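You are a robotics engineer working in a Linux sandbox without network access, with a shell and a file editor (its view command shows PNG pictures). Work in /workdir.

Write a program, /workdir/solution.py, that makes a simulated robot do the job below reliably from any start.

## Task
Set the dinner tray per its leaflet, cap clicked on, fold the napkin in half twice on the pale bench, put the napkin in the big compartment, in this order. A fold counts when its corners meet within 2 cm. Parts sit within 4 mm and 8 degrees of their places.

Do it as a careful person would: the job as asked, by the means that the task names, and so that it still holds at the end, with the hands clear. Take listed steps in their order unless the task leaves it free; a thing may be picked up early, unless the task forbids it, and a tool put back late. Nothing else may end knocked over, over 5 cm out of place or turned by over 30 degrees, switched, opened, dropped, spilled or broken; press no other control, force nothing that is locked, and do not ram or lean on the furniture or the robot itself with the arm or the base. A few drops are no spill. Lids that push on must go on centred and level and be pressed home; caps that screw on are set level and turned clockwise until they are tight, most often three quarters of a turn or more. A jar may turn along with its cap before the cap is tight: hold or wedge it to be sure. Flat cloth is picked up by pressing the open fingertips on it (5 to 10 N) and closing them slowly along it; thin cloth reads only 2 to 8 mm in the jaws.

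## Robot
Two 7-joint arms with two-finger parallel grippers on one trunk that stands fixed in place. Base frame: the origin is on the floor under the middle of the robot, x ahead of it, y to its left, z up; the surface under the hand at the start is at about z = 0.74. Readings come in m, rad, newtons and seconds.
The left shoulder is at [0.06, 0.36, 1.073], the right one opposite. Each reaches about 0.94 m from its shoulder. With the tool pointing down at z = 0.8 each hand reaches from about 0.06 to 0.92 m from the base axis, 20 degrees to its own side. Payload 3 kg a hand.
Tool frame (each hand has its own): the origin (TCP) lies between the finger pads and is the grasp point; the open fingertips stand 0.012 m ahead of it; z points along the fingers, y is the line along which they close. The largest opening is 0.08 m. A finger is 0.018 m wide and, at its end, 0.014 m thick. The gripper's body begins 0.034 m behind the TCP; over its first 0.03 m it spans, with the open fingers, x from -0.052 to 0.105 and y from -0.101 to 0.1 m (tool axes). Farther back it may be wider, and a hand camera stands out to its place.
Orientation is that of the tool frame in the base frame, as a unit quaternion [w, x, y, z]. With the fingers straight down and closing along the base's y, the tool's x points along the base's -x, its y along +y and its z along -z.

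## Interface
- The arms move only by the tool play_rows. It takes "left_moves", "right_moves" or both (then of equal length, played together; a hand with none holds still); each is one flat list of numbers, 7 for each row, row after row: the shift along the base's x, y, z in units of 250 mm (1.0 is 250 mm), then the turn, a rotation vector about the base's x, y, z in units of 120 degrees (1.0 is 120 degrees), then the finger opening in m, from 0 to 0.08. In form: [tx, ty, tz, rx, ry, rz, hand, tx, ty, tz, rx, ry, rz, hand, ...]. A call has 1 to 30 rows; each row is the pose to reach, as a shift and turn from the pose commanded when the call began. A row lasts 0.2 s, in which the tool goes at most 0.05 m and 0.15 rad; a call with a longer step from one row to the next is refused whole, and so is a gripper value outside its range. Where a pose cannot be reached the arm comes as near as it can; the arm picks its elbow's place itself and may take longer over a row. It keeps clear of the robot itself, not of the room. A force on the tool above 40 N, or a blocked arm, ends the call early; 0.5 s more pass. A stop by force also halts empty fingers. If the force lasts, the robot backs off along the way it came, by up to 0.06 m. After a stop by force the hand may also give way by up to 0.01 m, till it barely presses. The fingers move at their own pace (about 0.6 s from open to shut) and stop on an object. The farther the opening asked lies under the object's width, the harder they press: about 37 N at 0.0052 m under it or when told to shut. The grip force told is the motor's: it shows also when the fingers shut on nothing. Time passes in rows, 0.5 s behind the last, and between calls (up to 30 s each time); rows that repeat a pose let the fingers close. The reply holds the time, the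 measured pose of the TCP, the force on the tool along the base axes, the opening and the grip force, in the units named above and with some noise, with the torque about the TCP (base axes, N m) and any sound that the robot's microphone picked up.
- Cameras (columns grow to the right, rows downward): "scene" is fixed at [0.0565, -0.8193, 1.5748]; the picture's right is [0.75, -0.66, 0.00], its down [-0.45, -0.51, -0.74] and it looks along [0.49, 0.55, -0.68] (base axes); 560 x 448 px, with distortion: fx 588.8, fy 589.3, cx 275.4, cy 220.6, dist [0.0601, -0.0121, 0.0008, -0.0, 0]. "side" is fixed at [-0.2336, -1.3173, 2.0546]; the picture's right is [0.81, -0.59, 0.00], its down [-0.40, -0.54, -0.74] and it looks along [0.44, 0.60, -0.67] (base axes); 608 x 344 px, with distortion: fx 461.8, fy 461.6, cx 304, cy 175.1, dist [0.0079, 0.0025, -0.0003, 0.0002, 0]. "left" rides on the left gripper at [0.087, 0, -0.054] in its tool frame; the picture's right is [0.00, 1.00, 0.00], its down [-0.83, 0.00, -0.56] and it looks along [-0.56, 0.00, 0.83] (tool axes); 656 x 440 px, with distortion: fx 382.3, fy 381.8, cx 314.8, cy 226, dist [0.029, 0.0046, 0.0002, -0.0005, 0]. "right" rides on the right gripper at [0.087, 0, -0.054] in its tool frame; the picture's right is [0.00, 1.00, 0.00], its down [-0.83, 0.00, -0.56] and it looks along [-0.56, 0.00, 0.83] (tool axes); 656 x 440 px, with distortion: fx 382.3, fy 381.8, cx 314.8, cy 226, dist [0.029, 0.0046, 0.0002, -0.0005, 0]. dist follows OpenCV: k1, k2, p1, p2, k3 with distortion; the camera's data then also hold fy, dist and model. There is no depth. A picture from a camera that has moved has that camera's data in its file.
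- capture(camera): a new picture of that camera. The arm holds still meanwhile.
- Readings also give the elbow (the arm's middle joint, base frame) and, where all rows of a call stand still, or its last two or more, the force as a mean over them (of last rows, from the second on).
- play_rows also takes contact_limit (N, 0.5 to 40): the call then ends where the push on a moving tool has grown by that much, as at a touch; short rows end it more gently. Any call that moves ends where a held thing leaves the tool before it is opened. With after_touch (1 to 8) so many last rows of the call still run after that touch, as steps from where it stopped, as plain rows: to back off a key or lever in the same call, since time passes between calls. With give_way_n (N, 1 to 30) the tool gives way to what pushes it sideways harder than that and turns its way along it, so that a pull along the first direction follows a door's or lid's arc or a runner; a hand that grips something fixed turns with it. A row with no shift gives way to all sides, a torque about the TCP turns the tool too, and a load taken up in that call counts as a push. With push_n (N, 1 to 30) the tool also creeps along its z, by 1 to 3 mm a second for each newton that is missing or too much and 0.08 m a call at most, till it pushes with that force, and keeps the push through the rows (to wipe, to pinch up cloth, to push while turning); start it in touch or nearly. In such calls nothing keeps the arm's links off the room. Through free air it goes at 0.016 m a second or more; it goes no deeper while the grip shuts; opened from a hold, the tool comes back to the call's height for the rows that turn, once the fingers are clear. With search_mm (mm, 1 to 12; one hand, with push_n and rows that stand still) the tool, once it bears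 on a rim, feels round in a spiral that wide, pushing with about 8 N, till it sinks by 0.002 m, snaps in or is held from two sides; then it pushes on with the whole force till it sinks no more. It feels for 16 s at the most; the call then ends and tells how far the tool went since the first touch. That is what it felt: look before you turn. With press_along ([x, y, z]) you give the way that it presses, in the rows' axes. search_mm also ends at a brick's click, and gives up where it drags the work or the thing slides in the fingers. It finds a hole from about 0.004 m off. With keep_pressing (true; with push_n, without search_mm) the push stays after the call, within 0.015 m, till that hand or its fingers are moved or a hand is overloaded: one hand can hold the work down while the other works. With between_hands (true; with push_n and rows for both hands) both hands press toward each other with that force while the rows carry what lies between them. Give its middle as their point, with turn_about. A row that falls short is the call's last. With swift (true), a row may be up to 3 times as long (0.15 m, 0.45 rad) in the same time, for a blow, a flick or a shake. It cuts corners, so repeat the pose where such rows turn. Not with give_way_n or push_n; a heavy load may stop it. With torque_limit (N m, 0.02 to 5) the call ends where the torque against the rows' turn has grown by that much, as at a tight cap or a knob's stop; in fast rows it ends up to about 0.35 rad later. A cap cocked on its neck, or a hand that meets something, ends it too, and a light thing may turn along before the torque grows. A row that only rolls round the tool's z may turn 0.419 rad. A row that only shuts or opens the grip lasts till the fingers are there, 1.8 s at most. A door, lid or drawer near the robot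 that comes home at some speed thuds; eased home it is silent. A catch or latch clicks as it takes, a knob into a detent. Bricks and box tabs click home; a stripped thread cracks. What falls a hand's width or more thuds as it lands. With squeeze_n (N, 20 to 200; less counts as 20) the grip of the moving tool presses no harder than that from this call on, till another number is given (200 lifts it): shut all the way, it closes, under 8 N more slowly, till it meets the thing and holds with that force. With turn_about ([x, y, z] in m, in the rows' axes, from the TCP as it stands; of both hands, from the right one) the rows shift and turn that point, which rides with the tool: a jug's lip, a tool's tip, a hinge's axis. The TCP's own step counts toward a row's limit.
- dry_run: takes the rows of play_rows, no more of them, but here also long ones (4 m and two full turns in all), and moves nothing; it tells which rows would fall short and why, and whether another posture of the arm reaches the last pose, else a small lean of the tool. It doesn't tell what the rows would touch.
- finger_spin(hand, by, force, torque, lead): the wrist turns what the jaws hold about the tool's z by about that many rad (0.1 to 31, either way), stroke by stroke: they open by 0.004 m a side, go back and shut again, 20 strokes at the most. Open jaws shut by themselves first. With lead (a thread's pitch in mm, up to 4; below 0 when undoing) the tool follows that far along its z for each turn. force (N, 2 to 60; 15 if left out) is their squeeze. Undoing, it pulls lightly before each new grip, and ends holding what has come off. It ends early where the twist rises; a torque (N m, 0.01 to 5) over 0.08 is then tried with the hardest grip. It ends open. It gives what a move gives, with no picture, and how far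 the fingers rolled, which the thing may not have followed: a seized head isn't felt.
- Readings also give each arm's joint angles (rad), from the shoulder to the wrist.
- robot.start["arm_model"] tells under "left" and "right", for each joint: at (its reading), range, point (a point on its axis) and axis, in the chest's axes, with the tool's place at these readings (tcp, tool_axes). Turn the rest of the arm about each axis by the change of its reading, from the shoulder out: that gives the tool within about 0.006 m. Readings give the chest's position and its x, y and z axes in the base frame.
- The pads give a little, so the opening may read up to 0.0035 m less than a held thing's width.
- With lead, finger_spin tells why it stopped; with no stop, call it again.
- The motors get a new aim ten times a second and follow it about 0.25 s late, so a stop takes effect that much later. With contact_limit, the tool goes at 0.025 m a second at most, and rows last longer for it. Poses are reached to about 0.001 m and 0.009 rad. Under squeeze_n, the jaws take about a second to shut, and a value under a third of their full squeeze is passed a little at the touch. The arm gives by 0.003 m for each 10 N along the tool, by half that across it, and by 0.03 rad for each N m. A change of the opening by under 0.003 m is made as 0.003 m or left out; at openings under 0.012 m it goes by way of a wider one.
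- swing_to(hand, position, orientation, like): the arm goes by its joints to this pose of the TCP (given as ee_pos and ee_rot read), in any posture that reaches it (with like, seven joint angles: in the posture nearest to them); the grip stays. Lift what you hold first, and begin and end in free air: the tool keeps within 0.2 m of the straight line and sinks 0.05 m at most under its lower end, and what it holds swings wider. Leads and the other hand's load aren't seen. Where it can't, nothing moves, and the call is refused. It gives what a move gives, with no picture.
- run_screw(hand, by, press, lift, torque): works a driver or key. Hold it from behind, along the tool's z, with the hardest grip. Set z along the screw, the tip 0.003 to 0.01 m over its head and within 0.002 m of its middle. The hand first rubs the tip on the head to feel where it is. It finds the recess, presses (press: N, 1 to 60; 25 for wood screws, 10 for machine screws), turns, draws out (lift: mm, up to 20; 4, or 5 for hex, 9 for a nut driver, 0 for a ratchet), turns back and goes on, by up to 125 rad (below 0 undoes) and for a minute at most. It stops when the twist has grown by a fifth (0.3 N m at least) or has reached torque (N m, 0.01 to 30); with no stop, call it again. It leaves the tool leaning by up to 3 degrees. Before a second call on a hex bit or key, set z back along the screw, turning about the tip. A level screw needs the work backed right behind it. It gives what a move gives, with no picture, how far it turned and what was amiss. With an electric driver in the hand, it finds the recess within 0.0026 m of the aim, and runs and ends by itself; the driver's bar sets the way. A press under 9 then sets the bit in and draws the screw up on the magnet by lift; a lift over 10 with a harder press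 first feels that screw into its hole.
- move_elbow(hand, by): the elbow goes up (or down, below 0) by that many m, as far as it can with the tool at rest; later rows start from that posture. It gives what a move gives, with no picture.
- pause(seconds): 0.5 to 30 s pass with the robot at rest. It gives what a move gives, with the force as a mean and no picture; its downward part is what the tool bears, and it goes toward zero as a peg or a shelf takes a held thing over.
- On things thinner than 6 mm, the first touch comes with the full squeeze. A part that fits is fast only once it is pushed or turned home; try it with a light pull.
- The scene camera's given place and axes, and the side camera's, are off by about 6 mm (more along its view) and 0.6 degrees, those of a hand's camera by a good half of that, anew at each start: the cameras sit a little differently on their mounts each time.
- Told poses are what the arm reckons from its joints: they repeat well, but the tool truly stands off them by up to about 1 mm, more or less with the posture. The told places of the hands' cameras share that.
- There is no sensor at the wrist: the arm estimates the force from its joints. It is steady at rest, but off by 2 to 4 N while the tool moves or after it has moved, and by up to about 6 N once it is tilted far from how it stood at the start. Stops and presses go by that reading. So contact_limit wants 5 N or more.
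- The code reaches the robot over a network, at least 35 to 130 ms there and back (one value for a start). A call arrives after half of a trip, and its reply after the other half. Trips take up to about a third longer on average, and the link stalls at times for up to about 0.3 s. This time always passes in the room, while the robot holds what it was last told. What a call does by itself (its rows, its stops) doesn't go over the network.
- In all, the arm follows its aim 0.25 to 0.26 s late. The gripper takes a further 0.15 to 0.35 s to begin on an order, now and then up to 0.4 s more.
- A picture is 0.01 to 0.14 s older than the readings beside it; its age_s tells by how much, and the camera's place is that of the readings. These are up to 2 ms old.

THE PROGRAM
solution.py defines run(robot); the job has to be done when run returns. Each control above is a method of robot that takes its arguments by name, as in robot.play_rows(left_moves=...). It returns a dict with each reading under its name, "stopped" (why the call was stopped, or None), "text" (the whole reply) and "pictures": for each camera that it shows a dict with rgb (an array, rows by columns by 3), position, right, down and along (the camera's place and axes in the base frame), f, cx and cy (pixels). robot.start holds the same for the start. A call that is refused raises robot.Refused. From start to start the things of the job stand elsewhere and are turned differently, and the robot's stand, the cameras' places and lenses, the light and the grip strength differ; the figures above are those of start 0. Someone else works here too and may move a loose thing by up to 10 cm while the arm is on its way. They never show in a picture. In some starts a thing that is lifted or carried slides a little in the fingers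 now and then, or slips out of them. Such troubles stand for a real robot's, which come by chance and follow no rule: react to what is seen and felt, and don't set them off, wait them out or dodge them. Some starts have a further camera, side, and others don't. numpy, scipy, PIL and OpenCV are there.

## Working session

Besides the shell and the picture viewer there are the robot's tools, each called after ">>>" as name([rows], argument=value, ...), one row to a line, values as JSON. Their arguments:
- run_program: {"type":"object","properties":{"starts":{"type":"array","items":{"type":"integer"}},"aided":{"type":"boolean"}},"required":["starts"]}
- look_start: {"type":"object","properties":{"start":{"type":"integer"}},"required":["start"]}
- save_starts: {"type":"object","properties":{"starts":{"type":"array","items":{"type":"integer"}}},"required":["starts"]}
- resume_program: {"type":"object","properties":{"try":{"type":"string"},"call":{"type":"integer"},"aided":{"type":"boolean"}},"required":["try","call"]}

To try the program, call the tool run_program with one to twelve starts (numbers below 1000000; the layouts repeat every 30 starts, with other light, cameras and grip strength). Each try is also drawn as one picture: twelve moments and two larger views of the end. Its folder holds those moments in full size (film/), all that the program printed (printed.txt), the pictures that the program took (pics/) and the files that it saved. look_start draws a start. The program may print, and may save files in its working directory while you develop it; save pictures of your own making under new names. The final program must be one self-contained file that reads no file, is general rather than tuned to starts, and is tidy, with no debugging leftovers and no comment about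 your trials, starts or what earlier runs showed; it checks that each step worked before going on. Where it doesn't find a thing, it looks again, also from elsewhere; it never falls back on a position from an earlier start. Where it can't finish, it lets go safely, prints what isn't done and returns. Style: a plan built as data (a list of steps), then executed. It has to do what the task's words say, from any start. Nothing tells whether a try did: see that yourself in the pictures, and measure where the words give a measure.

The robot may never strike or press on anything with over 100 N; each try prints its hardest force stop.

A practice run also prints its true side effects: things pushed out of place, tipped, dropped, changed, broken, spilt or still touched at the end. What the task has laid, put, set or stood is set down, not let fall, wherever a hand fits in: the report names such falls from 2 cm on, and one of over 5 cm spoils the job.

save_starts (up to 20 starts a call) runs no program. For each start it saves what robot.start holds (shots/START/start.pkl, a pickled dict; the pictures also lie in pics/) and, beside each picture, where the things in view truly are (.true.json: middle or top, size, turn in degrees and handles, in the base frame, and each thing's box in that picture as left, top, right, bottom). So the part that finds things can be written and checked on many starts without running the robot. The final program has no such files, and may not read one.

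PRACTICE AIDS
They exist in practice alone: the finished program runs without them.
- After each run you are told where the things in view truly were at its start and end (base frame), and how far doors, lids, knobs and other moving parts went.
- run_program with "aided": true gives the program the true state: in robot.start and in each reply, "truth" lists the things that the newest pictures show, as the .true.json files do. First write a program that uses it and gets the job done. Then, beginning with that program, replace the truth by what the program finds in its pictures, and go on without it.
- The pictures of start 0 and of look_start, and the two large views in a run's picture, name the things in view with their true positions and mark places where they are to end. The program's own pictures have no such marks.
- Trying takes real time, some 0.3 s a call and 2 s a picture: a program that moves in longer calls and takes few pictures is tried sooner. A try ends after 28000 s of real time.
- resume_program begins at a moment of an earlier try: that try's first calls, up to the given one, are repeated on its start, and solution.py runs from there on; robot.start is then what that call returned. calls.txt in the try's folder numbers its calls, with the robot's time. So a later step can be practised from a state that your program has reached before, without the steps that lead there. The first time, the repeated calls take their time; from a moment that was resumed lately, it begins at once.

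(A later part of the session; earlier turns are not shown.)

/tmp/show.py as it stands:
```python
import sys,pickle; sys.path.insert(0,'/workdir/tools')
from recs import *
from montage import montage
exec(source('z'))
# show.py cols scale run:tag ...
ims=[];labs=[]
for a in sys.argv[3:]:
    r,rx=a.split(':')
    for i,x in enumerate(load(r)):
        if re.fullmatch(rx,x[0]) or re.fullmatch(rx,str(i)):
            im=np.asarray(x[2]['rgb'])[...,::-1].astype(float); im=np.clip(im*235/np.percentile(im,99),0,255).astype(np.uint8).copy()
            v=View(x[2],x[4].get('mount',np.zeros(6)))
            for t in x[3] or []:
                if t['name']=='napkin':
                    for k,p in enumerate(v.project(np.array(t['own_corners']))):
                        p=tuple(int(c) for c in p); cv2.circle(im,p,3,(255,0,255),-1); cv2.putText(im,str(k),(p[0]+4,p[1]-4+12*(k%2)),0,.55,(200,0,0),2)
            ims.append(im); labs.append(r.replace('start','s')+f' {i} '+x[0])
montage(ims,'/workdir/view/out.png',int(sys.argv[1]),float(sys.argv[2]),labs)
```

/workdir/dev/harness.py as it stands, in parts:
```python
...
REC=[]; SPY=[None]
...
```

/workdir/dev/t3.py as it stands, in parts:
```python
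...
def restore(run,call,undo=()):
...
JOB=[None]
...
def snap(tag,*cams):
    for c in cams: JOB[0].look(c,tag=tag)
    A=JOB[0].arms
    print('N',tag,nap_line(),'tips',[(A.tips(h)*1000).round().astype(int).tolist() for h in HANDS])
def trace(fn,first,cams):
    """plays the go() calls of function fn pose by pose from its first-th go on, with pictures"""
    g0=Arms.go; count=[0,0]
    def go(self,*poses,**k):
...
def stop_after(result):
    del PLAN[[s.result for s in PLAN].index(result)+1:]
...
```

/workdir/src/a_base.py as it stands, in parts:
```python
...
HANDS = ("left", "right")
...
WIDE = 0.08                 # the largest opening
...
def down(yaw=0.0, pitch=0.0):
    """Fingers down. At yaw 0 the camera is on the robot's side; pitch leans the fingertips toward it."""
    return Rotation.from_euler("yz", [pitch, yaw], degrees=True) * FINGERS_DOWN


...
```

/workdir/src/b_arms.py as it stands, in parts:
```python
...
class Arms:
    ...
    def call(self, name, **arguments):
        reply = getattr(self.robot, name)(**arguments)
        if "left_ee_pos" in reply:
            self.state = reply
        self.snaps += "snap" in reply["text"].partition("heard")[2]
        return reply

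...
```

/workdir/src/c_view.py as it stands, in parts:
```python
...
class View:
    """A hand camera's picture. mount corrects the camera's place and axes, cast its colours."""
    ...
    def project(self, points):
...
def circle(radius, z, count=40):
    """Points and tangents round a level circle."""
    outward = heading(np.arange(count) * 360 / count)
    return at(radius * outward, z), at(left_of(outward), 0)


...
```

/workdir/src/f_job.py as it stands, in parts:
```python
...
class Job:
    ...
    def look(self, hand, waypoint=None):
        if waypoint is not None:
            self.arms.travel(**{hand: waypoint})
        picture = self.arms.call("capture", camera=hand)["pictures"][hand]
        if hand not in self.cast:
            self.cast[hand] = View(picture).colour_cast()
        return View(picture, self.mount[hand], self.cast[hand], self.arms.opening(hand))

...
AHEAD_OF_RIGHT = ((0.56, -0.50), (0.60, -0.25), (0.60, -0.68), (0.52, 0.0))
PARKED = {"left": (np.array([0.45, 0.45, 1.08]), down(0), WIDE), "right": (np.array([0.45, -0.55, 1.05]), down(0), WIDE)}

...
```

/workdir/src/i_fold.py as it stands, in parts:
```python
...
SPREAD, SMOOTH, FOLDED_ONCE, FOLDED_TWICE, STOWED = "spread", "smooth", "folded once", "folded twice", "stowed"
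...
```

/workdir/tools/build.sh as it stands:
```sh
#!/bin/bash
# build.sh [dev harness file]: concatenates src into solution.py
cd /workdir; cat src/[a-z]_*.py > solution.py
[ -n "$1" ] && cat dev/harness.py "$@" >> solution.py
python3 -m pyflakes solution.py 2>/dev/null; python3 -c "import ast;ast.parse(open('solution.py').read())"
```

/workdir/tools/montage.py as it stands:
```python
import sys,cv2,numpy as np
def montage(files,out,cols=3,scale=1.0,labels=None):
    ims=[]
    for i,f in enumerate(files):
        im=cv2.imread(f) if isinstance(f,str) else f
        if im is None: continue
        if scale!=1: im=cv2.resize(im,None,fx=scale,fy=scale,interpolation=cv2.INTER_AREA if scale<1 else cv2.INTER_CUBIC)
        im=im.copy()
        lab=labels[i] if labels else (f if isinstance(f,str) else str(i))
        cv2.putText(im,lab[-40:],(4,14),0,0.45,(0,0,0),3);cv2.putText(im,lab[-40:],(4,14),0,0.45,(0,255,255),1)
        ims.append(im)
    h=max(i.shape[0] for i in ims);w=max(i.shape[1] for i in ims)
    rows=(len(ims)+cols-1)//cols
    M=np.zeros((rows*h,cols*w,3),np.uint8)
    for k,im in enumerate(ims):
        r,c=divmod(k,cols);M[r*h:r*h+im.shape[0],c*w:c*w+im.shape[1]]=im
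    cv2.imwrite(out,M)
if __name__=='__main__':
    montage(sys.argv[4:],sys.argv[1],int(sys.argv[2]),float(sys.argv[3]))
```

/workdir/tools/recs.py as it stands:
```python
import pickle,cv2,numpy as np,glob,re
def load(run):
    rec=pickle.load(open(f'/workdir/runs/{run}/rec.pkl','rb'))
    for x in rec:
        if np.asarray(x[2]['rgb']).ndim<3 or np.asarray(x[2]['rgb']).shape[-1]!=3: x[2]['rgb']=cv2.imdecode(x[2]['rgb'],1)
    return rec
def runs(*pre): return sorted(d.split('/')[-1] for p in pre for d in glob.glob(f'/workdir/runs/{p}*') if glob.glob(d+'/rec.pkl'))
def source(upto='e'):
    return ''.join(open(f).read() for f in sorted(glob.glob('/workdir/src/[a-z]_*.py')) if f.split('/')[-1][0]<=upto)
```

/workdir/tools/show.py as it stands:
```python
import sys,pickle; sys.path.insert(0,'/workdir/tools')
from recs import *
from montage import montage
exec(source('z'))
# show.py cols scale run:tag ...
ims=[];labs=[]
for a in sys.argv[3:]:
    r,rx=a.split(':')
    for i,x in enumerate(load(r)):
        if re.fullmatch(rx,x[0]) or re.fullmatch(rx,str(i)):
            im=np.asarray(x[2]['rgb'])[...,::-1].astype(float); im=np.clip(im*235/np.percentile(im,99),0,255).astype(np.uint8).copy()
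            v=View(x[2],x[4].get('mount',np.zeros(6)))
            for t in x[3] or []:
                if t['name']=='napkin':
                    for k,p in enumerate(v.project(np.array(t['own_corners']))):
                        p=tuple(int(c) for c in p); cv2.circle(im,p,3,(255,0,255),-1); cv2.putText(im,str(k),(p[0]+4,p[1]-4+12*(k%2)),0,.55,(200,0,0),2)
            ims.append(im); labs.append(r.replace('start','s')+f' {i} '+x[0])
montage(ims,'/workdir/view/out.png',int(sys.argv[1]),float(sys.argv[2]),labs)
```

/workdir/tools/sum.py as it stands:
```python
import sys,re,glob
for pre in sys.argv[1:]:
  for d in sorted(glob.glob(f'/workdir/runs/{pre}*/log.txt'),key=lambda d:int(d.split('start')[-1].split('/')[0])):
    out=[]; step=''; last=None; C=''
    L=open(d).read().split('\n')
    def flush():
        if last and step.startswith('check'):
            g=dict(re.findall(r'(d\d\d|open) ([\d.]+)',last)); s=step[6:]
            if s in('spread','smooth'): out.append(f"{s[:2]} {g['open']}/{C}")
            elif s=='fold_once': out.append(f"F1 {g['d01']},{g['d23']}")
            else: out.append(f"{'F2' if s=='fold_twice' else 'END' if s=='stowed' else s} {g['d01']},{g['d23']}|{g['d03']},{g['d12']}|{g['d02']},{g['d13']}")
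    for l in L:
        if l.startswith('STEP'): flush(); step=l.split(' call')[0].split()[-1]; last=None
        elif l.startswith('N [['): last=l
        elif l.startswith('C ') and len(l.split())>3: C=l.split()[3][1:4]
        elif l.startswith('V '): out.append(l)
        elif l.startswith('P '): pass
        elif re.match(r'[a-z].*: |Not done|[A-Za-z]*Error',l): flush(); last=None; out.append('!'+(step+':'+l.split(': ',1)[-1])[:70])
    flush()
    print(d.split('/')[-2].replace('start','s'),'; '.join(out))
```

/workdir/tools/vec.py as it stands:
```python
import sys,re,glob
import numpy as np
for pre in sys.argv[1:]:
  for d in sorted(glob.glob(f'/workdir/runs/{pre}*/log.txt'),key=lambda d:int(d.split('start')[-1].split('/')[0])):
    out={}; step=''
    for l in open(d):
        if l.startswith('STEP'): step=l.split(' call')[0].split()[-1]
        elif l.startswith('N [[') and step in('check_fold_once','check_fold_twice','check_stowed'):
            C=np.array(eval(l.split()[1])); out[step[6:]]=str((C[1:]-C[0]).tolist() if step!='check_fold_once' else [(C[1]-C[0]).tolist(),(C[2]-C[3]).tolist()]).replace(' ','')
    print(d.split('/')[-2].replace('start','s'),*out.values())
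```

>>> run_program(starts=[9,12,17,20,22,23], aided=true)

```text
start 9: the program ran to its end; ended at 238 s after 97 calls; force stops 0; side effects: none; picture: runs/094_start9/film.png
truly, at the start (base frame, m): tea cup middle [0.429, 0.186, 0.78], turned -89.0 degrees; dipping dish middle [0.43, 0.104, 0.757], turned -89.0 degrees; vinegar flask middle [0.431, 0.028, 0.779], turned -89.0 degrees; tea cup lid middle [0.507, 0.147, 0.758], turned -89.0 degrees; walnut chopstick middle [0.341, 0.105, 0.759], turned -89.0 degrees; walnut chopstick middle [0.375, 0.105, 0.759], turned -89.0 degrees; flask cap middle [0.508, 0.057, 0.754], turned -89.0 degrees; napkin middle [0.672, 0.265, 0.757], its own corners [[0.613, 0.327, 0.741], [0.594, 0.187, 0.741], [0.751, 0.199, 0.741], [0.734, 0.344, 0.741]], 25% lying open; pale bench top [0.696, -0.25, 0.74], turned -90.0 degrees; big compartment top [0.576, -0.525, 0.745], turned -90.0 degrees; dinner tray leaflet middle [0.87, -0.243, 0.873], turned -84.0 degrees; bamboo peg middle [0.597, 0.525, 0.791], turned -90.0 degrees; bamboo peg middle [0.553, 0.525, 0.791], turned -90.0 degrees; dinner tray middle [0.521, -0.525, 0.748], turned -90.0 degrees; bamboo peg middle [0.509, 0.525, 0.791], turned -90.0 degrees; chopstick cup middle [0.686, 0.548, 0.79], turned -90.0 degrees
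truly, at the end (base frame, m): tea cup middle [0.429, 0.186, 0.78], turned -89.0 degrees; dipping dish middle [0.43, 0.104, 0.757], turned -89.0 degrees; vinegar flask middle [0.431, 0.028, 0.779], turned -89.0 degrees; tea cup lid middle [0.507, 0.147, 0.758], turned -89.0 degrees; walnut chopstick middle [0.341, 0.105, 0.759], turned -89.0 degrees; walnut chopstick middle [0.375, 0.105, 0.759], turned -89.0 degrees; flask cap middle [0.508, 0.057, 0.754], turned -89.0 degrees; napkin middle [0.573, -0.529, 0.751], its own corners [[0.492, -0.458, 0.746], [0.499, -0.467, 0.746], [0.488, -0.463, 0.758], [0.481, -0.465, 0.758]], 26% lying open; pale bench top [0.696, -0.25, 0.74], turned -90.0 degrees; big compartment top [0.576, -0.525, 0.745], turned -90.0 degrees; dinner tray middle [0.521, -0.525, 0.748], turned -90.0 degrees; bamboo peg middle [0.465, 0.525, 0.791], turned -90.0 degrees; bamboo peg middle [0.509, 0.525, 0.791], turned -90.0 degrees; bamboo peg middle [0.553, 0.525, 0.791], turned -90.0 degrees; grey prep tray middle [0.433, 0.106, 0.748], turned -89.0 degrees; bamboo peg middle [0.597, 0.525, 0.791], turned -90.0 degrees

start 12: the program ran to its end; ended at 266 s after 118 calls; force stops 0; side effects: none; picture: runs/094_start12/film.png
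truly, at the start (base frame, m): tea cup middle [0.441, 0.177, 0.78], turned -93.0 degrees; dipping dish middle [0.438, 0.095, 0.757], turned -93.0 degrees; vinegar flask middle [0.434, 0.019, 0.779], turned -93.0 degrees; tea cup lid middle [0.517, 0.133, 0.758], turned -93.0 degrees; walnut chopstick middle [0.349, 0.101, 0.759], turned -93.0 degrees; walnut chopstick middle [0.383, 0.1, 0.759], turned -93.0 degrees; flask cap middle [0.513, 0.044, 0.754], turned -93.0 degrees; napkin middle [0.672, 0.265, 0.757], its own corners [[0.613, 0.327, 0.741], [0.594, 0.187, 0.741], [0.751, 0.199, 0.741], [0.734, 0.344, 0.741]], 25% lying open; pale bench top [0.696, -0.25, 0.74], turned -90.0 degrees; big compartment top [0.576, -0.525, 0.745], turned -90.0 degrees; grey prep tray middle [0.441, 0.097, 0.748], turned -93.0 degrees; dinner tray leaflet middle [0.748, -0.129, 0.873], turned -89.0 degrees; bamboo peg middle [0.597, 0.525, 0.791], turned -90.0 degrees; bamboo peg middle [0.553, 0.525, 0.791], turned -90.0 degrees; bamboo peg middle [0.509, 0.525, 0.791], turned -90.0 degrees; bamboo peg middle [0.465, 0.525, 0.791], turned -90.0 degrees
truly, at the end (base frame, m): tea cup middle [0.441, 0.177, 0.78], turned -93.0 degrees; dipping dish middle [0.438, 0.095, 0.757], turned -93.0 degrees; vinegar flask middle [0.434, 0.019, 0.779], turned -92.0 degrees; tea cup lid middle [0.517, 0.133, 0.758], turned -93.0 degrees; walnut chopstick middle [0.349, 0.101, 0.759], turned -93.0 degrees; walnut chopstick middle [0.383, 0.1, 0.759], turned -93.0 degrees; flask cap middle [0.513, 0.044, 0.754], turned -93.0 degrees; napkin middle [0.584, -0.52, 0.751], its own corners [[0.51, -0.434, 0.746], [0.516, -0.439, 0.746], [0.516, -0.446, 0.756], [0.511, -0.444, 0.758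]], 26% lying open; pale bench top [0.696, -0.25, 0.74], turned -90.0 degrees; big compartment top [0.576, -0.525, 0.745], turned -90.0 degrees; dinner tray middle [0.521, -0.525, 0.748], turned -90.0 degrees; grey prep tray middle [0.441, 0.097, 0.748], turned -93.0 degrees; peg block middle [0.531, 0.548, 0.749], turned -90.0 degrees; dinner tray leaflet middle [0.755, -0.127, 0.873], turned -88.0 degrees; chopstick cup middle [0.686, 0.548, 0.79], turned -90.0 degrees

start 17: the program ran to its end; ended at 87 s after 50 calls; force stops 0; side effects: none; picture: runs/094_start17/film.png
truly, at the start (base frame, m): tea cup middle [0.431, 0.167, 0.78], turned -90.0 degrees; dipping dish middle [0.432, 0.085, 0.757], turned -90.0 degrees; vinegar flask middle [0.432, 0.009, 0.779], turned -90.0 degrees; tea cup lid middle [0.509, 0.127, 0.758], turned -90.0 degrees; walnut chopstick middle [0.343, 0.086, 0.759], turned -90.0 degrees; walnut chopstick middle [0.377, 0.086, 0.759], turned -90.0 degrees; flask cap middle [0.51, 0.037, 0.754], turned -90.0 degrees; napkin middle [0.672, 0.265, 0.757], its own corners [[0.613, 0.327, 0.741], [0.594, 0.187, 0.741], [0.751, 0.199, 0.741], [0.734, 0.344, 0.741]], 25% lying open; pale bench top [0.696, -0.25, 0.74], turned -90.0 degrees; big compartment top [0.576, -0.525, 0.745], turned -90.0 degrees; dinner tray leaflet middle [0.77, -0.17, 0.873], turned -93.0 degrees; bamboo peg middle [0.597, 0.525, 0.791], turned -90.0 degrees; bamboo peg middle [0.553, 0.525, 0.791], turned -90.0 degrees; grey prep tray middle [0.435, 0.087, 0.748], turned -90.0 degrees; bamboo peg middle [0.509, 0.525, 0.791], turned -90.0 degrees; chopstick cup middle [0.686, 0.548, 0.79], turned -90.0 degrees
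truly, at the end (base frame, m): tea cup middle [0.431, 0.167, 0.78], turned -90.0 degrees; dipping dish middle [0.432, 0.085, 0.757], turned -90.0 degrees; vinegar flask middle [0.432, 0.009, 0.779], turned -90.0 degrees; tea cup lid middle [0.509, 0.127, 0.758], turned -90.0 degrees; walnut chopstick middle [0.343, 0.086, 0.759], turned -90.0 degrees; walnut chopstick middle [0.377, 0.086, 0.759], turned -90.0 degrees; flask cap middle [0.51, 0.037, 0.754], turned -90.0 degrees; napkin middle [0.672, 0.265, 0.757], its own corners [[0.613, 0.327, 0.741], [0.594, 0.187, 0.741], [0.751, 0.199, 0.741], [0.734, 0.344, 0.741]], 25% lying open; pale bench top [0.696, -0.25, 0.74], turned -90.0 degrees; big compartment top [0.576, -0.525, 0.745], turned -90.0 degrees; grey prep tray middle [0.435, 0.087, 0.748], turned -90.0 degrees; dinner tray leaflet middle [0.77, -0.17, 0.873], turned -93.0 degrees

start 20: the program ran to its end; ended at 212 s after 97 calls; force stops 0; side effects: none; picture: runs/094_start20/film.png
truly, at the start (base frame, m): tea cup middle [0.495, 0.222, 0.78], turned -86.0 degrees; dipping dish middle [0.5, 0.14, 0.757], turned -86.0 degrees; vinegar flask middle [0.505, 0.064, 0.779], turned -86.0 degrees; tea cup lid middle [0.576, 0.187, 0.758], turned -86.0 degrees; walnut chopstick middle [0.411, 0.137, 0.759], turned -86.0 degrees; walnut chopstick middle [0.445, 0.139, 0.759], turned -86.0 degrees; flask cap middle [0.581, 0.097, 0.754], turned -86.0 degrees; napkin middle [0.722, 0.315, 0.757], its own corners [[0.663, 0.377, 0.741], [0.644, 0.237, 0.741], [0.801, 0.249, 0.741], [0.784, 0.394, 0.741]], 25% lying open; pale bench top [0.746, -0.2, 0.74], turned -90.0 degrees; big compartment top [0.626, -0.475, 0.745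], turned -90.0 degrees; grey prep tray middle [0.503, 0.142, 0.748], turned -86.0 degrees; bamboo peg middle [0.515, 0.575, 0.791], turned -90.0 degrees; bamboo peg middle [0.559, 0.575, 0.791], turned -90.0 degrees; bamboo peg middle [0.603, 0.575, 0.791], turned -90.0 degrees; bamboo peg middle [0.647, 0.575, 0.791], turned -90.0 degrees; bamboo peg middle [0.515, 0.62, 0.791], turned -90.0 degrees
truly, at the end (base frame, m): tea cup middle [0.495, 0.222, 0.78], turned -86.0 degrees; dipping dish middle [0.5, 0.14, 0.757], turned -86.0 degrees; vinegar flask middle [0.505, 0.064, 0.779], turned -86.0 degrees; tea cup lid middle [0.576, 0.187, 0.758], turned -86.0 degrees; walnut chopstick middle [0.411, 0.137, 0.759], turned -86.0 degrees; walnut chopstick middle [0.445, 0.139, 0.759], turned -86.0 degrees; flask cap middle [0.581, 0.097, 0.754], turned -86.0 degrees; napkin middle [0.45, -0.164, 0.737], its own corners [[0.341, -0.046, 0.646], [0.326, -0.35, 0.735], [0.636, -0.274, 0.741], [0.521, 0.016, 0.741]], 85% lying open; pale bench top [0.746, -0.2, 0.74], turned -90.0 degrees; big compartment top [0.626, -0.475, 0.745], turned -90.0 degrees; grey prep tray middle [0.503, 0.142, 0.748], turned -86.0 degrees; bamboo peg middle [0.515, 0.575, 0.791], turned -90.0 degrees; bamboo peg middle [0.559, 0.575, 0.791], turned -90.0 degrees; bamboo peg middle [0.603, 0.575, 0.791], turned -90.0 degrees; bamboo peg middle [0.515, 0.62, 0.791], turned -90.0 degrees; bamboo peg middle [0.559, 0.62, 0.791], turned -90.0 degrees

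start 22: the program ran to its end; ended at 94 s after 53 calls; force stops 1, the hardest at 44 N; side effects: none; picture: runs/094_start22/film.png
truly, at the start (base frame, m): tea cup middle [0.436, 0.185, 0.78], turned -90.0 degrees; dipping dish middle [0.435, 0.103, 0.757], turned -90.0 degrees; vinegar flask middle [0.434, 0.027, 0.779], turned -90.0 degrees; tea cup lid middle [0.513, 0.144, 0.758], turned -90.0 degrees; walnut chopstick middle [0.346, 0.105, 0.759], turned -90.0 degrees; walnut chopstick middle [0.38, 0.105, 0.759], turned -90.0 degrees; flask cap middle [0.513, 0.054, 0.754], turned -90.0 degrees; napkin middle [0.672, 0.265, 0.757], its own corners [[0.613, 0.327, 0.741], [0.594, 0.187, 0.741], [0.751, 0.199, 0.741], [0.734, 0.344, 0.741]], 25% lying open; pale bench top [0.696, -0.25, 0.74], turned -90.0 degrees; big compartment top [0.576, -0.525, 0.745], turned -90.0 degrees; grey prep tray middle [0.438, 0.105, 0.748], turned -90.0 degrees; dinner tray leaflet middle [0.881, -0.319, 0.873], turned -82.0 degrees; bamboo peg middle [0.509, 0.525, 0.791], turned -90.0 degrees; bamboo peg middle [0.553, 0.525, 0.791], turned -90.0 degrees; bamboo peg middle [0.465, 0.525, 0.791], turned -90.0 degrees; bamboo peg middle [0.597, 0.525, 0.791], turned -90.0 degrees
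truly, at the end (base frame, m): tea cup middle [0.436, 0.185, 0.78], turned -90.0 degrees; dipping dish middle [0.435, 0.103, 0.757], turned -90.0 degrees; vinegar flask middle [0.434, 0.027, 0.779], turned -90.0 degrees; tea cup lid middle [0.513, 0.144, 0.758], turned -90.0 degrees; walnut chopstick middle [0.346, 0.105, 0.759], turned -90.0 degrees; walnut chopstick middle [0.38, 0.105, 0.759], turned -90.0 degrees; flask cap middle [0.513, 0.054, 0.754], turned -90.0 degrees; napkin middle [0.672, 0.265, 0.757], its own corners [[0.613, 0.327, 0.741], [0.594, 0.187, 0.741], [0.751, 0.199, 0.741], [0.734, 0.344, 0.741]], 25% lying open; pale bench top [0.696, -0.25, 0.74], turned -90.0 degrees; big compartment top [0.576, -0.525, 0.745], turned -90.0 degrees; bamboo peg middle [0.509, 0.525, 0.791], turned -90.0 degrees; grey prep tray middle [0.438, 0.105, 0.748], turned -90.0 degrees; bamboo peg middle [0.553, 0.525, 0.791], turned -90.0 degrees; bamboo peg middle [0.597, 0.525, 0.791], turned -90.0 degrees; bamboo peg middle [0.553, 0.57, 0.791], turned -90.0 degrees; peg block middle [0.531, 0.548, 0.749], turned -90.0 degrees

start 23: the program ran to its end; ended at 91 s after 53 calls; force stops 2, the hardest at 54 N; side effects: none; picture: runs/094_start23/film.png
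truly, at the start (base frame, m): tea cup middle [0.437, 0.182, 0.78], turned -88.0 degrees; dipping dish middle [0.44, 0.1, 0.757], turned -88.0 degrees; vinegar flask middle [0.442, 0.024, 0.779], turned -88.0 degrees; tea cup lid middle [0.516, 0.144, 0.758], turned -88.0 degrees; walnut chopstick middle [0.351, 0.099, 0.759], turned -88.0 degrees; walnut chopstick middle [0.385, 0.1, 0.759], turned -88.0 degrees; flask cap middle [0.519, 0.054, 0.754], turned -88.0 degrees; napkin middle [0.672, 0.265, 0.757], its own corners [[0.613, 0.327, 0.741], [0.594, 0.187, 0.741], [0.751, 0.199, 0.741], [0.734, 0.344, 0.741]], 25% lying open; pale bench top [0.696, -0.25, 0.74], turned -90.0 degrees; big compartment top [0.576, -0.525, 0.745], turned -90.0 degrees; grey prep tray middle [0.443, 0.102, 0.748], turned -88.0 degrees; dinner tray leaflet middle [0.871, -0.22, 0.873], turned -102.0 degrees; bamboo peg middle [0.553, 0.525, 0.791], turned -90.0 degrees; bamboo peg middle [0.509, 0.525, 0.791], turned -90.0 degrees; bamboo peg middle [0.597, 0.525, 0.791], turned -90.0 degrees; bamboo peg middle [0.465, 0.525, 0.791], turned -90.0 degrees
truly, at the end (base frame, m): tea cup middle [0.437, 0.182, 0.78], turned -88.0 degrees; dipping dish middle [0.44, 0.1, 0.757], turned -88.0 degrees; vinegar flask middle [0.442, 0.024, 0.779], turned -88.0 degrees; tea cup lid middle [0.516, 0.144, 0.758], turned -88.0 degrees; walnut chopstick middle [0.351, 0.099, 0.759], turned -88.0 degrees; walnut chopstick middle [0.385, 0.1, 0.759], turned -88.0 degrees; flask cap middle [0.519, 0.054, 0.754], turned -88.0 degrees; napkin middle [0.672, 0.265, 0.757], its own corners [[0.613, 0.327, 0.741], [0.594, 0.187, 0.741], [0.751, 0.199, 0.741], [0.734, 0.344, 0.741]], 25% lying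 open; pale bench top [0.696, -0.25, 0.74], turned -90.0 degrees; big compartment top [0.576, -0.525, 0.745], turned -90.0 degrees; bamboo peg middle [0.465, 0.525, 0.791], turned -90.0 degrees; grey prep tray middle [0.443, 0.102, 0.748], turned -88.0 degrees; bamboo peg middle [0.509, 0.525, 0.791], turned -90.0 degrees; bamboo peg middle [0.553, 0.525, 0.791], turned -90.0 degrees; bamboo peg middle [0.597, 0.525, 0.791], turned -90.0 degrees; bamboo peg middle [0.465, 0.57, 0.791], turned -90.0 degrees
```

```bash
cd /workdir; python3 tools/sum.py 094; python3 tools/vec.py 094
```

```text
094_s9 sp 0.93/.87; sm 0.99/.94; F1 13,8; F2 14,5|20,19|17,23; END 11,7|18,17|14,22
094_s12 sp 0.92/.87; sm 0.99/.92; F1 12,8; !fold_twice:the left arm fell short; F2 12,8|303,312|308,308; F2 13,7|8,13|14,13; END 8,6|16,12|17,14
094_s17 !spread:the right arm fell short; !check_spread:the napkin is nowhere to be seen; !spread:the napkin is nowhere to be seen; !check_spread:the napkin is nowhere to be seen; !check_spread:spread the napkin on the bench; smooth the napkin; fold t
094_s20 sp 0.87/.81; sm 0.93/.86; sm 0.94/.86; sm 0.92/.82; sm 0.85/.74; !check_smooth:smooth the napkin; fold the napkin in half; fold it in ha
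094_s22 !spread:the right arm fell short; !check_spread:the napkin is nowhere to be seen; !spread:the napkin is nowhere to be seen; !check_spread:the napkin is nowhere to be seen; !check_spread:spread the napkin on the bench; smooth the napkin; fold t
094_s23 !spread:stopped in row 5 (right hand): the force on the tool passed its; !check_spread:the napkin is nowhere to be seen; !spread:the napkin is nowhere to be seen; !check_spread:the napkin is nowhere to be seen; !check_spread:spread the napkin on the bench; smooth the napkin; fold t
094_s9 [[6,-12,1],[3,-7,-1]] [[4,-13,0],[-2,-4,16],[-7,-4,18]] [[7,-9,0],[-4,-5,12],[-11,-7,12]]
094_s12 [[-4,-11,0],[5,-6,-1]] [[2,-11,-6],[7,-10,6],[2,-5,6]] [[6,-5,0],[6,-12,10],[1,-10,12]]
094_s17
094_s20
094_s22
094_s23
```

```bash
cd /workdir && for r in 17 22 23; do awk '/STEP spread/{f=1} f{print; n++} /check_spread/{exit}' runs/094_start$r/log.txt | grep -vE '^(N|LOOK|C)|capture' | cut -c1-250; done;  python3 tools/show.py 4 0.45 "094_start20:see_napkin|take_.*"
```

```text
STEP spread the napkin on the bench spread call 21
  #22 play_rows {} rt=9.6 t=47.1 | l[11] [0.6431, 0.2062, 0.9742] F[0.6, -0.3, 1.2] o=0.0801 g=0.1
  #24 play_rows {} rt=3.1 t=50.8 | l[10] [0.4501, 0.2995, 1.0496] F[-0.6, 1.7, 0.5] o=0.0801 g=0.1
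  #25 play_rows {} rt=3.9 t=55.2 | r[9] [0.6019, 0.1987, 0.8953] F[1.1, 0.5, 0.2] o=0.0801 g=0.1 || right hand SHORT: row 7 (row 7: the arm would meet the other arm; short by 0.012 m and 0.0 rad)
spread the napkin on the bench: the right arm fell short
STEP spread the napkin on the bench check_spread call 25
STEP spread the napkin on the bench spread call 21
  #22 play_rows {} rt=8.5 t=43.9 | l[11] [0.6488, 0.2204, 0.9736] F[-1.0, 0.9, -0.7] o=0.08 g=0.1
  #24 play_rows {} rt=2.6 t=47.2 | l[10] [0.4494, 0.3005, 1.0508] F[0.7, 0.7, 0.7] o=0.08 g=0.0
  #25 play_rows {} rt=4.0 t=51.9 | r[9] [0.6004, 0.1997, 0.8952] F[0.1, -1.8, 0.6] o=0.08 g=0.0 || right hand SHORT: row 7 (row 7: the arm would meet the other arm; short by 0.012 m and 0.0 rad)
spread the napkin on the bench: the right arm fell short
STEP spread the napkin on the bench check_spread call 25
STEP spread the napkin on the bench spread call 23
  #24 play_rows {} rt=8.0 t=45.5 | l[11] [0.6478, 0.2249, 0.974] F[-1.2, -0.2, -0.3] o=0.08 g=0.0
  #26 play_rows {} rt=2.5 t=48.6 | l[10] [0.4491, 0.2999, 1.0496] F[2.1, 0.3, -0.8] o=0.08 g=0.0
  #27 play_rows {} rt=2.8 t=52.1 | r[9] [0.4899, 0.1051, 0.9772] F[-0.4, -2.3, 1.7] o=0.08 g=0.0 || stops so far: 1, the hardest at 40 N / stopped in row 5 (right hand): the force on the tool passed its limit at 40 N (the readings are from after the 
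spread the napkin on the bench: stopped in row 5 (right hand): the force on the tool passed its limit at 40 N (the readings are from after the stop); the commanded pose is now the measured one
STEP spread the napkin on the bench check_spread call 27
```

View /workdir/view/out.png

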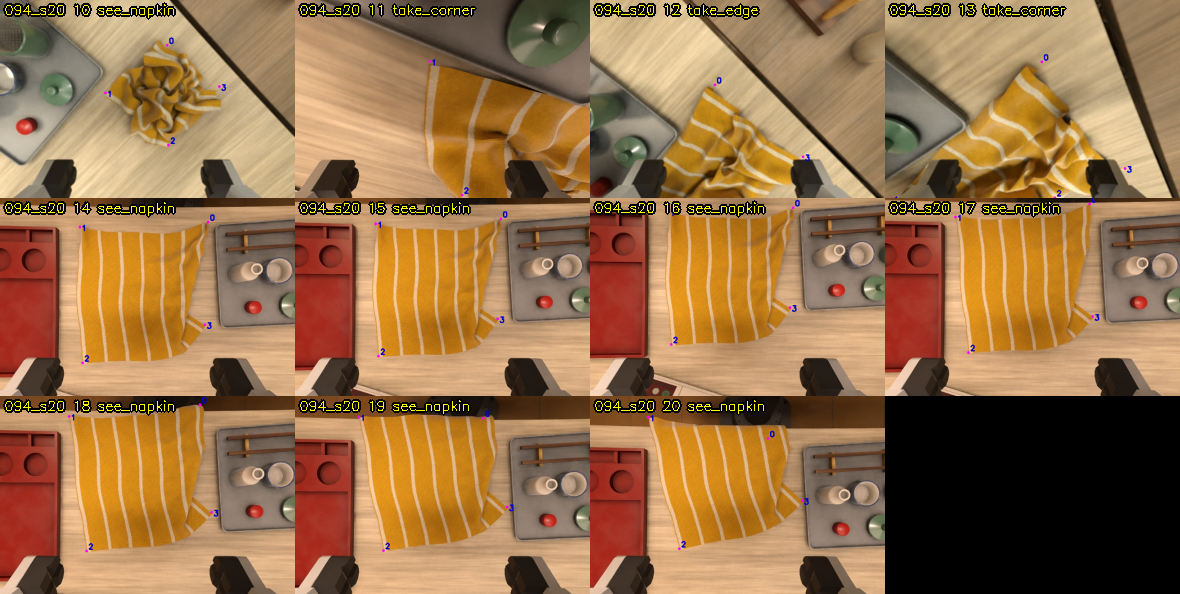

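```bash
cd /workdir && python3 - <<'E'
p='src/i_fold.py'; s=open(p).read()
import re
s=re.sub(r'ASIDE = .*\n','',s).replace('ASIDE','PARKED'); open(p,'w').write(s)
p='src/f_job.py'; s=open(p).read()
s=s.replace('"right": (np.array([0.45, -0.55, 1.05]), down(0), WIDE)}','"right": (np.array([0.50, -0.54, 1.07]), down(0), WIDE)}'); open(p,'w').write(s)
p='dev/t3.py'; s=open(p).read()
s=s.replace("    for c in cams: JOB[0].look(c,tag=tag)\n","""    for c in cams:
        if c in HANDS: JOB[0].look(c,tag=tag)
        else:
            r=JOB[0].arms.call('capture',camera=c); pic=dict(r['pictures'][c]); pic['rgb']=cv2.imencode('.png',np.asarray(pic['rgb']))[1]
            REC.append((tag,c,pic,r.get('truth'),{}))
""")
open(p,'w').write(s)
E
grep -n PARKED src/*.py | cut -c1-120; grep -nE 'STEP|push_n|^P' runs/094_start20/log.txt | cut -c1-120 | head -8; awk '/STEP.*fold_twice call/{f=1} f{print; n++} n==14{exit}' runs/094_start12/log.txt | grep -vE '^(N|LOOK|C)|capture' | cut -c1-420 | tail -3; grep -E '^T survey' runs/094_start12/log.txt
```

```text
src/f_job.py:87:PARKED = {"left": (np.array([0.45, 0.45, 1.08]), down(0), WIDE), "right": (np.array([0.50, -0.54, 1.07])
src/f_job.py:119:    job.arms.travel(left=PARKED["left"])
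src/i_fold.py:33:    if norm(arms.pos(other) - PARKED[other][0]) > 0.1:
src/i_fold.py:34:        arms.travel(**{other: PARKED[other]})
1:STEP look round <lambda> call 0
34:STEP spread the napkin on the bench spread call 21
51:  #32 play_rows {'push_n': 12, 'press_along': [0, 0, -1]} rt=10.0 t=65.1 | r[17] [0.6612, 0.1428, 0.7541] F[-0.8, 3.5
53:P [('right', 0.002, 38.0)]
69:  #43 play_rows {'push_n': 12, 'press_along': [0, 0, -1]} rt=17.1 t=86.8 | l[17] [0.6206, 0.3448, 0.7538] F[-1.2, -0.
71:P [('left', 0.002, 31.7)]
75:STEP spread the napkin on the bench check_spread call 47
93:STEP smooth the napkin smooth call 55
  #81 play_rows {} rt=0.7 t=186.2 | l[2] [0.5719, -0.1106, 0.8252] F[0.2, -0.1, -0.4] o=0.0538 g=0.0 || left hand SHORT: row 1 (row 1: the arm would meet the other arm; short by 0.033 m and 0.0 rad)
  #82 play_rows {} rt=0.9 t=187.2 | r[2] [0.5878, -0.2399, 0.8422] F[0.1, 0.7, -1.4] o=0.054 g=0.1
  #83 play_rows {} rt=0.9 t=188.1 | r[2] [0.5976, -0.2376, 0.8892] F[0.4, -1.2, -0.7] o=0.054 g=0.2
T survey [ 0.5221 -0.5255  0.5893] [ 0.4405  0.0955 -2.2291] [0.6481 0.0851 1.    ] 0.29600000000000015 [-0.0025 -0.0011 -0.0005 -0.0018  0.0111 -0.0059]
```

```bash
cd /workdir && awk '/STEP.*fold_twice call/{f=1} f{print; n++} n==12{exit}' runs/094_start12/log.txt | grep -vE '^(N|LOOK|C)|capture' | cut -c1-520 | tail -4;  cat > dev/x.py <<'E'
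restore('094_start20',44)
take_edge=lambda job: None
trace('spread',1,['scene'])
stop_after(SPREAD)
E
tools/build.sh dev/t2.py dev/t3.py dev/x.py
```

```text
  #79 play_rows {'squeeze_n': 200} rt=1.1 t=184.5 | l[3] [0.5724, -0.1108, 0.805] F[-0.3, -0.1, 1.5] o=0.0538 g=0.1 | r[3] [0.5875, -0.24, 0.8023] F[0.2, 0.4, 1.0] o=0.054 g=0.1 || left hand SHORT: row 2 (row 2: the arm would meet the other arm; short by 0.003 m and 0.017 rad)
fold it in half again: the left arm fell short
  #80 play_rows {} rt=0.9 t=185.4 | l[2] [0.5718, -0.1105, 0.8252] F[0.2, -0.2, -0.3] o=0.0538 g=0.1 || left hand SHORT: row 2 (row 2: the arm would meet the other arm; short by 0.02 m and 0.0 rad)
  #81 play_rows {} rt=0.7 t=186.2 | l[2] [0.5719, -0.1106, 0.8252] F[0.2, -0.1, -0.4] o=0.0538 g=0.0 || left hand SHORT: row 1 (row 1: the arm would meet the other arm; short by 0.033 m and 0.0 rad)
```

>>> resume_program(try="094_start20", call=44, aided=true)

```text
start 20: the program ran to its end; ended at 129 s after 48 calls; force stops 0; side effects: none; picture: runs/095_start20/film.png
truly, at the start (base frame, m): tea cup middle [0.495, 0.222, 0.78], turned -86.0 degrees; dipping dish middle [0.5, 0.14, 0.757], turned -86.0 degrees; vinegar flask middle [0.505, 0.064, 0.779], turned -86.0 degrees; tea cup lid middle [0.576, 0.187, 0.758], turned -86.0 degrees; walnut chopstick middle [0.411, 0.137, 0.759], turned -86.0 degrees; walnut chopstick middle [0.445, 0.139, 0.759], turned -86.0 degrees; flask cap middle [0.581, 0.097, 0.754], turned -86.0 degrees; napkin middle [0.722, 0.315, 0.757], its own corners [[0.663, 0.377, 0.741], [0.644, 0.237, 0.741], [0.801, 0.249, 0.741], [0.784, 0.394, 0.741]], 25% lying open; pale bench top [0.746, -0.2, 0.74], turned -90.0 degrees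; big compartment top [0.626, -0.475, 0.745], turned -90.0 degrees; grey prep tray middle [0.503, 0.142, 0.748], turned -86.0 degrees; bamboo peg middle [0.515, 0.575, 0.791], turned -90.0 degrees; bamboo peg middle [0.559, 0.575, 0.791], turned -90.0 degrees; bamboo peg middle [0.603, 0.575, 0.791], turned -90.0 degrees; bamboo peg middle [0.647, 0.575, 0.791], turned -90.0 degrees; bamboo peg middle [0.515, 0.62, 0.791], turned -90.0 degrees
truly, at the end (base frame, m): tea cup middle [0.495, 0.222, 0.78], turned -86.0 degrees; dipping dish middle [0.5, 0.14, 0.757], turned -86.0 degrees; vinegar flask middle [0.505, 0.064, 0.779], turned -86.0 degrees; tea cup lid middle [0.576, 0.187, 0.758], turned -86.0 degrees; walnut chopstick middle [0.411, 0.137, 0.759], turned -86.0 degrees; walnut chopstick middle [0.445, 0.139, 0.759], turned -86.0 degrees; flask cap middle [0.581, 0.097, 0.754], turned -86.0 degrees; napkin middle [0.549, -0.153, 0.744], its own corners [[0.384, -0.004, 0.745], [0.4, -0.298, 0.741], [0.717, -0.293, 0.741], [0.65, 0.016, 0.741]], 89% lying open; pale bench top [0.746, -0.2, 0.74], turned -90.0 degrees; big compartment top [0.626, -0.475, 0.745], turned -90.0 degrees; bamboo peg middle [0.515, 0.575, 0.791], turned -90.0 degrees; bamboo peg middle [0.559, 0.575, 0.791], turned -90.0 degrees; bamboo peg middle [0.515, 0.62, 0.791], turned -90.0 degrees; bamboo peg middle [0.603, 0.575, 0.791], turned -90.0 degrees; bamboo peg middle [0.559, 0.62, 0.791], turned -90.0 degrees; bamboo peg middle [0.603, 0.62, 0.791], turned -90.0 degrees
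```

```bash
cd /workdir && grep -E '^N spread' runs/095_start20/log.txt | sed -E 's/ open .* d13 [0-9]+//' | head -13; cat > tools/scene.py <<'E'
import sys; sys.path.insert(0,'/workdir/tools')
from recs import *
from montage import montage
exec(source('z'))
# scene.py cols halfpx scale run:regex   (crops round the napkin)
cols,h,sc=int(sys.argv[1]),int(sys.argv[2]),float(sys.argv[3]); ims=[];labs=[]
for a in sys.argv[4:]:
    r,rx=a.split(':')
    for i,x in enumerate(load(r)):
        if x[1] in HANDS or not(re.fullmatch(rx,x[0]) or re.fullmatch(rx,str(i))): continue
        t=[t for t in x[3] or [] if t['name']=='napkin']
        if not t: continue
        v=View(x[2]); P=v.project(np.array(t[0]['own_corners'])); im=np.asarray(x[2]['rgb'])[...,::-1].copy()
        for j,p in enumerate(P): cv2.circle(im,tuple(int(c) for c in p),2,[(255,0,0),(0,0,255),(0,140,0),(255,0,255)][j],-1)
        u,w=((P.max(0)+P.min(0))/2).astype(int); im=np.pad(im,((h,h),(h,h),(0,0)))[max(w,0):max(w,0)+2*h,max(u,0):max(u,0)+2*h]
        ims.append(cv2.resize(im,None,fx=sc,fy=sc,interpolation=cv2.INTER_CUBIC)); labs.append(f'{i} {x[0]}')
montage(ims,'/workdir/view/out.png',cols,1.0,labs)
E
python3 tools/scene.py 5 120 1.0 "095_start20:spread([2-9]|1[01])"
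```

```text
N spread1 [[579,357,784],[649,103,794],[828,266,741],[809,391,741]] tips [[619, 345, 793], [672, 102, 793]]
N spread2 [[578,367,917],[652,92,911],[824,193,741],[730,416,741]] tips [[619, 349, 911], [672, 100, 910]]
N spread3 [[555,313,1079],[599,27,1070],[655,30,803],[577,312,825]] tips [[592, 291, 1070], [620, 37, 1070]]
N spread4 [[530,156,1079],[543,-133,1071],[584,-136,803],[531,127,825]] tips [[564, 130, 1070], [563, -126, 1070]]
N spread5 [[530,-4,1079],[543,-294,1071],[592,-297,804],[533,-28,826]] tips [[564, -30, 1071], [564, -286, 1071]]
N spread6 [[672,-4,1069],[684,-293,1061],[748,-298,794],[706,-7,813]] tips [[705, -30, 1060], [704, -286, 1061]]
N spread7 [[670,-4,1029],[683,-294,1020],[732,-296,752],[680,-17,776]] tips [[704, -31, 1020], [704, -287, 1019]]
N spread8 [[536,-3,908],[548,-293,900],[726,-299,741],[675,-1,741]] tips [[569, -30, 900], [569, -286, 900]]
N spread9 [[465,-5,832],[477,-279,826],[728,-300,741],[675,-1,741]] tips [[499, -31, 826], [499, -285, 825]]
N spread10 [[417,-4,806],[427,-280,801],[724,-297,741],[664,9,741]] tips [[449, -30, 800], [449, -286, 801]]
N spread11 [[404,-4,772],[414,-280,765],[724,-297,741],[662,11,741]] tips [[437, -31, 765], [437, -286, 765]]
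N spread12 [[392,-3,753],[402,-279,747],[718,-294,741],[651,15,741]] tips [[423, -30, 747], [424, -285, 747]]
N spread13 [[385,-3,744],[401,-293,741],[717,-293,741],[650,16,741]] tips [[422, -28, 747], [422, -288, 747]]
```

View /workdir/view/out.png

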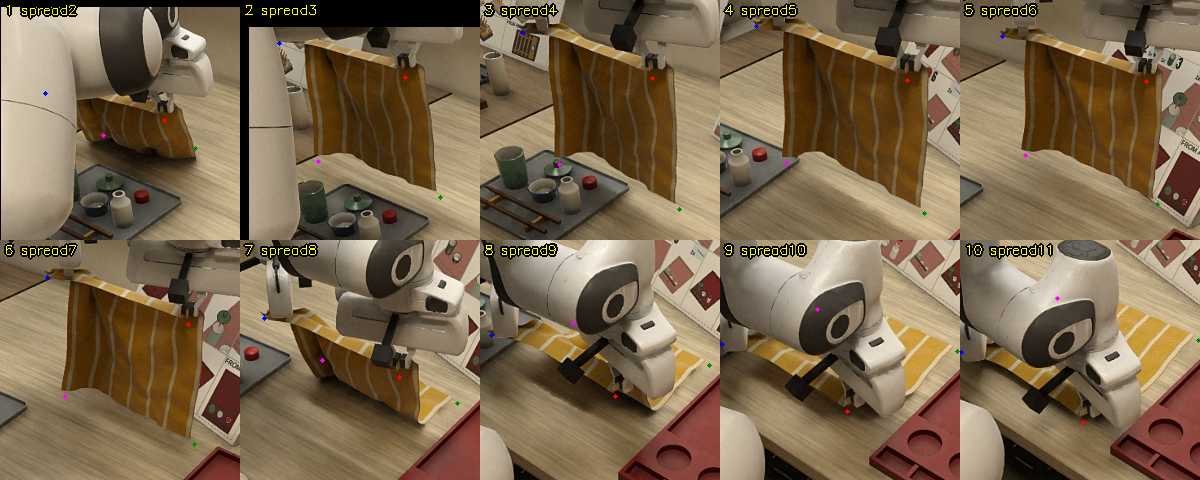

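```bash
cd /workdir && cat > tools/c0.py <<'E'
import sys,re,glob,numpy as np
# true corner -> pinch spot for both hands of the spread
for pre in sys.argv[1:]:
  for d in sorted(glob.glob(f'/workdir/runs/{pre}*/log.txt'),key=lambda d:int(d.split('start')[-1].split('/')[0])):
    out=[];C=None;on=False
    for l in open(d):
        if l.startswith('STEP'): on='spread call' in l and 'check' not in l; chk='check_spread' in l
        if l.startswith('N [['):
            C=np.array(eval(l.split()[1]))
            if chk: out.append('laid '+l.split()[3]+str((C[3]-C[2])[:2]).replace('  ',' ')); break
        m=on and 'push_n' in l and re.search(r'([lr])\[\d+\] (\[[^]]*\]).* o=([\d.]+)',l)
        if m:
            p=np.array(eval(m[2]))[:2]*1000; k=int(m[1]=='r'); v=p-C[k,:2]
            out.append(f"{m[1]} {v.round().astype(int)} r{np.hypot(*v):.0f} b{np.degrees(np.arctan2(v[1],v[0])):.0f} o{m[3][3:]}"+(f" c0 {C[0]} edge {np.degrees(np.arctan2(*(C[1]-C[0])[1::-1])):.0f}" if not k else ''))
    print(d.split('/')[-2].replace('start','s'),' | '.join(out))
E
python3 tools/c0.py 081 088 089 090 094; python3 tools/zoom.py 6 50 2 0 "094_start20:take_.*" "094_start9:take_.*"  "094_start12:take_.*"
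```

```text
081_s94 r [21 24] r32 b49 o02 | l [ 10 -17] r20 b-60 o02 c0 [569 337 741] edge -87 | laid 0.94[ -6 321]
088_s2 r [16 18] r24 b48 o052 | l [  3 -20] r20 b-82 o044 c0 [572 347 741] edge -85 | laid 0.92[-22 321]
088_s9 r [22 18] r29 b39 o087 | l [ 17 -23] r28 b-53 o057 c0 [540 324 741] edge -78 | laid 0.94[-10 321]
088_s10 r [17 21] r27 b51 o019 | l [  8 -17] r19 b-66 o037 c0 [553 319 741] edge -81 | laid 0.93[ 17 322]
088_s12 r [18 16] r24 b42 o032 | l [  7 -24] r25 b-74 o025 c0 [558 342 741] edge -81 | laid 0.9[ 8 317]
088_s13 r [20 18] r27 b43 o088 | l [  8 -21] r23 b-68 o021 c0 [575 332 741] edge -86 | laid 0.95[ -4 321]
088_s14 r [25 20] r32 b39 o076 | l [ 13 -19] r23 b-55 o058 c0 [565 345 741] edge -86 | laid 0.92[-15 320]
089_s9 r [22 27] r35 b51 o018 | l [ 20 -25] r32 b-52 o057 c0 [542 327 741] edge -79 | laid 0.87[-53 309]
089_s12 r [22 24] r33 b48 o038
089_s20 r [23 27] r35 b49 o | r [24 26] r35 b47 o05 | l [ 20 -30] r36 b-56 o02 c0 [606 379 741] edge -79 | laid 0.84[-21 254]
090_s9 r [21 26] r33 b51 o051 | l [ 14 -22] r26 b-57 o021 c0 [544 346 741] edge -80 | laid 0.94[-38 305]
090_s12 r [21 21] r30 b45 o044
090_s17 r [21 25] r33 b50 o011 | r [22 25] r33 b48 o024 | l [  9 -21] r23 b-67 o04 c0 [548 320 741] edge -79 | laid 0.9[ 37 318]
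090_s18 r [19 22] r29 b48 o051 | r [19 22] r29 b49 o064 | l [  6 -18] r19 b-73 o021 c0 [565 322 741] edge -84 | laid 0.93[ 5 321]
090_s19 r [20 24] r31 b50 o031 | r [20 24] r31 b50 o029 | l [ 10 -16] r19 b-60 o022 c0 [570 308 741] edge -85 | laid 0.82[ 40 313]
090_s21 r [20 24] r31 b50 o012 | r [19 25] r31 b52 o032 | l [ 14 -14] r19 b-44 o044 c0 [555 304 741] edge -79 | laid 0.93[ -7 321]
094_s9 r [18 22] r28 b51 o023 | l [ 16 -22] r27 b-55 o06 c0 [538 315 741] edge -77 | laid 0.93[ 2 321]
094_s12 r [21 19] r28 b42 o08 | l [  8 -24] r25 b-71 o07 c0 [555 339 741] edge -82 | laid 0.92[-25 319]
094_s17 
094_s20 r [20 22] r30 b47 o02 | l [ 19 -27] r33 b-56 o02 c0 [602 372 741] edge -80 | laid 0.87[-91 288]
094_s22 
094_s23 
```

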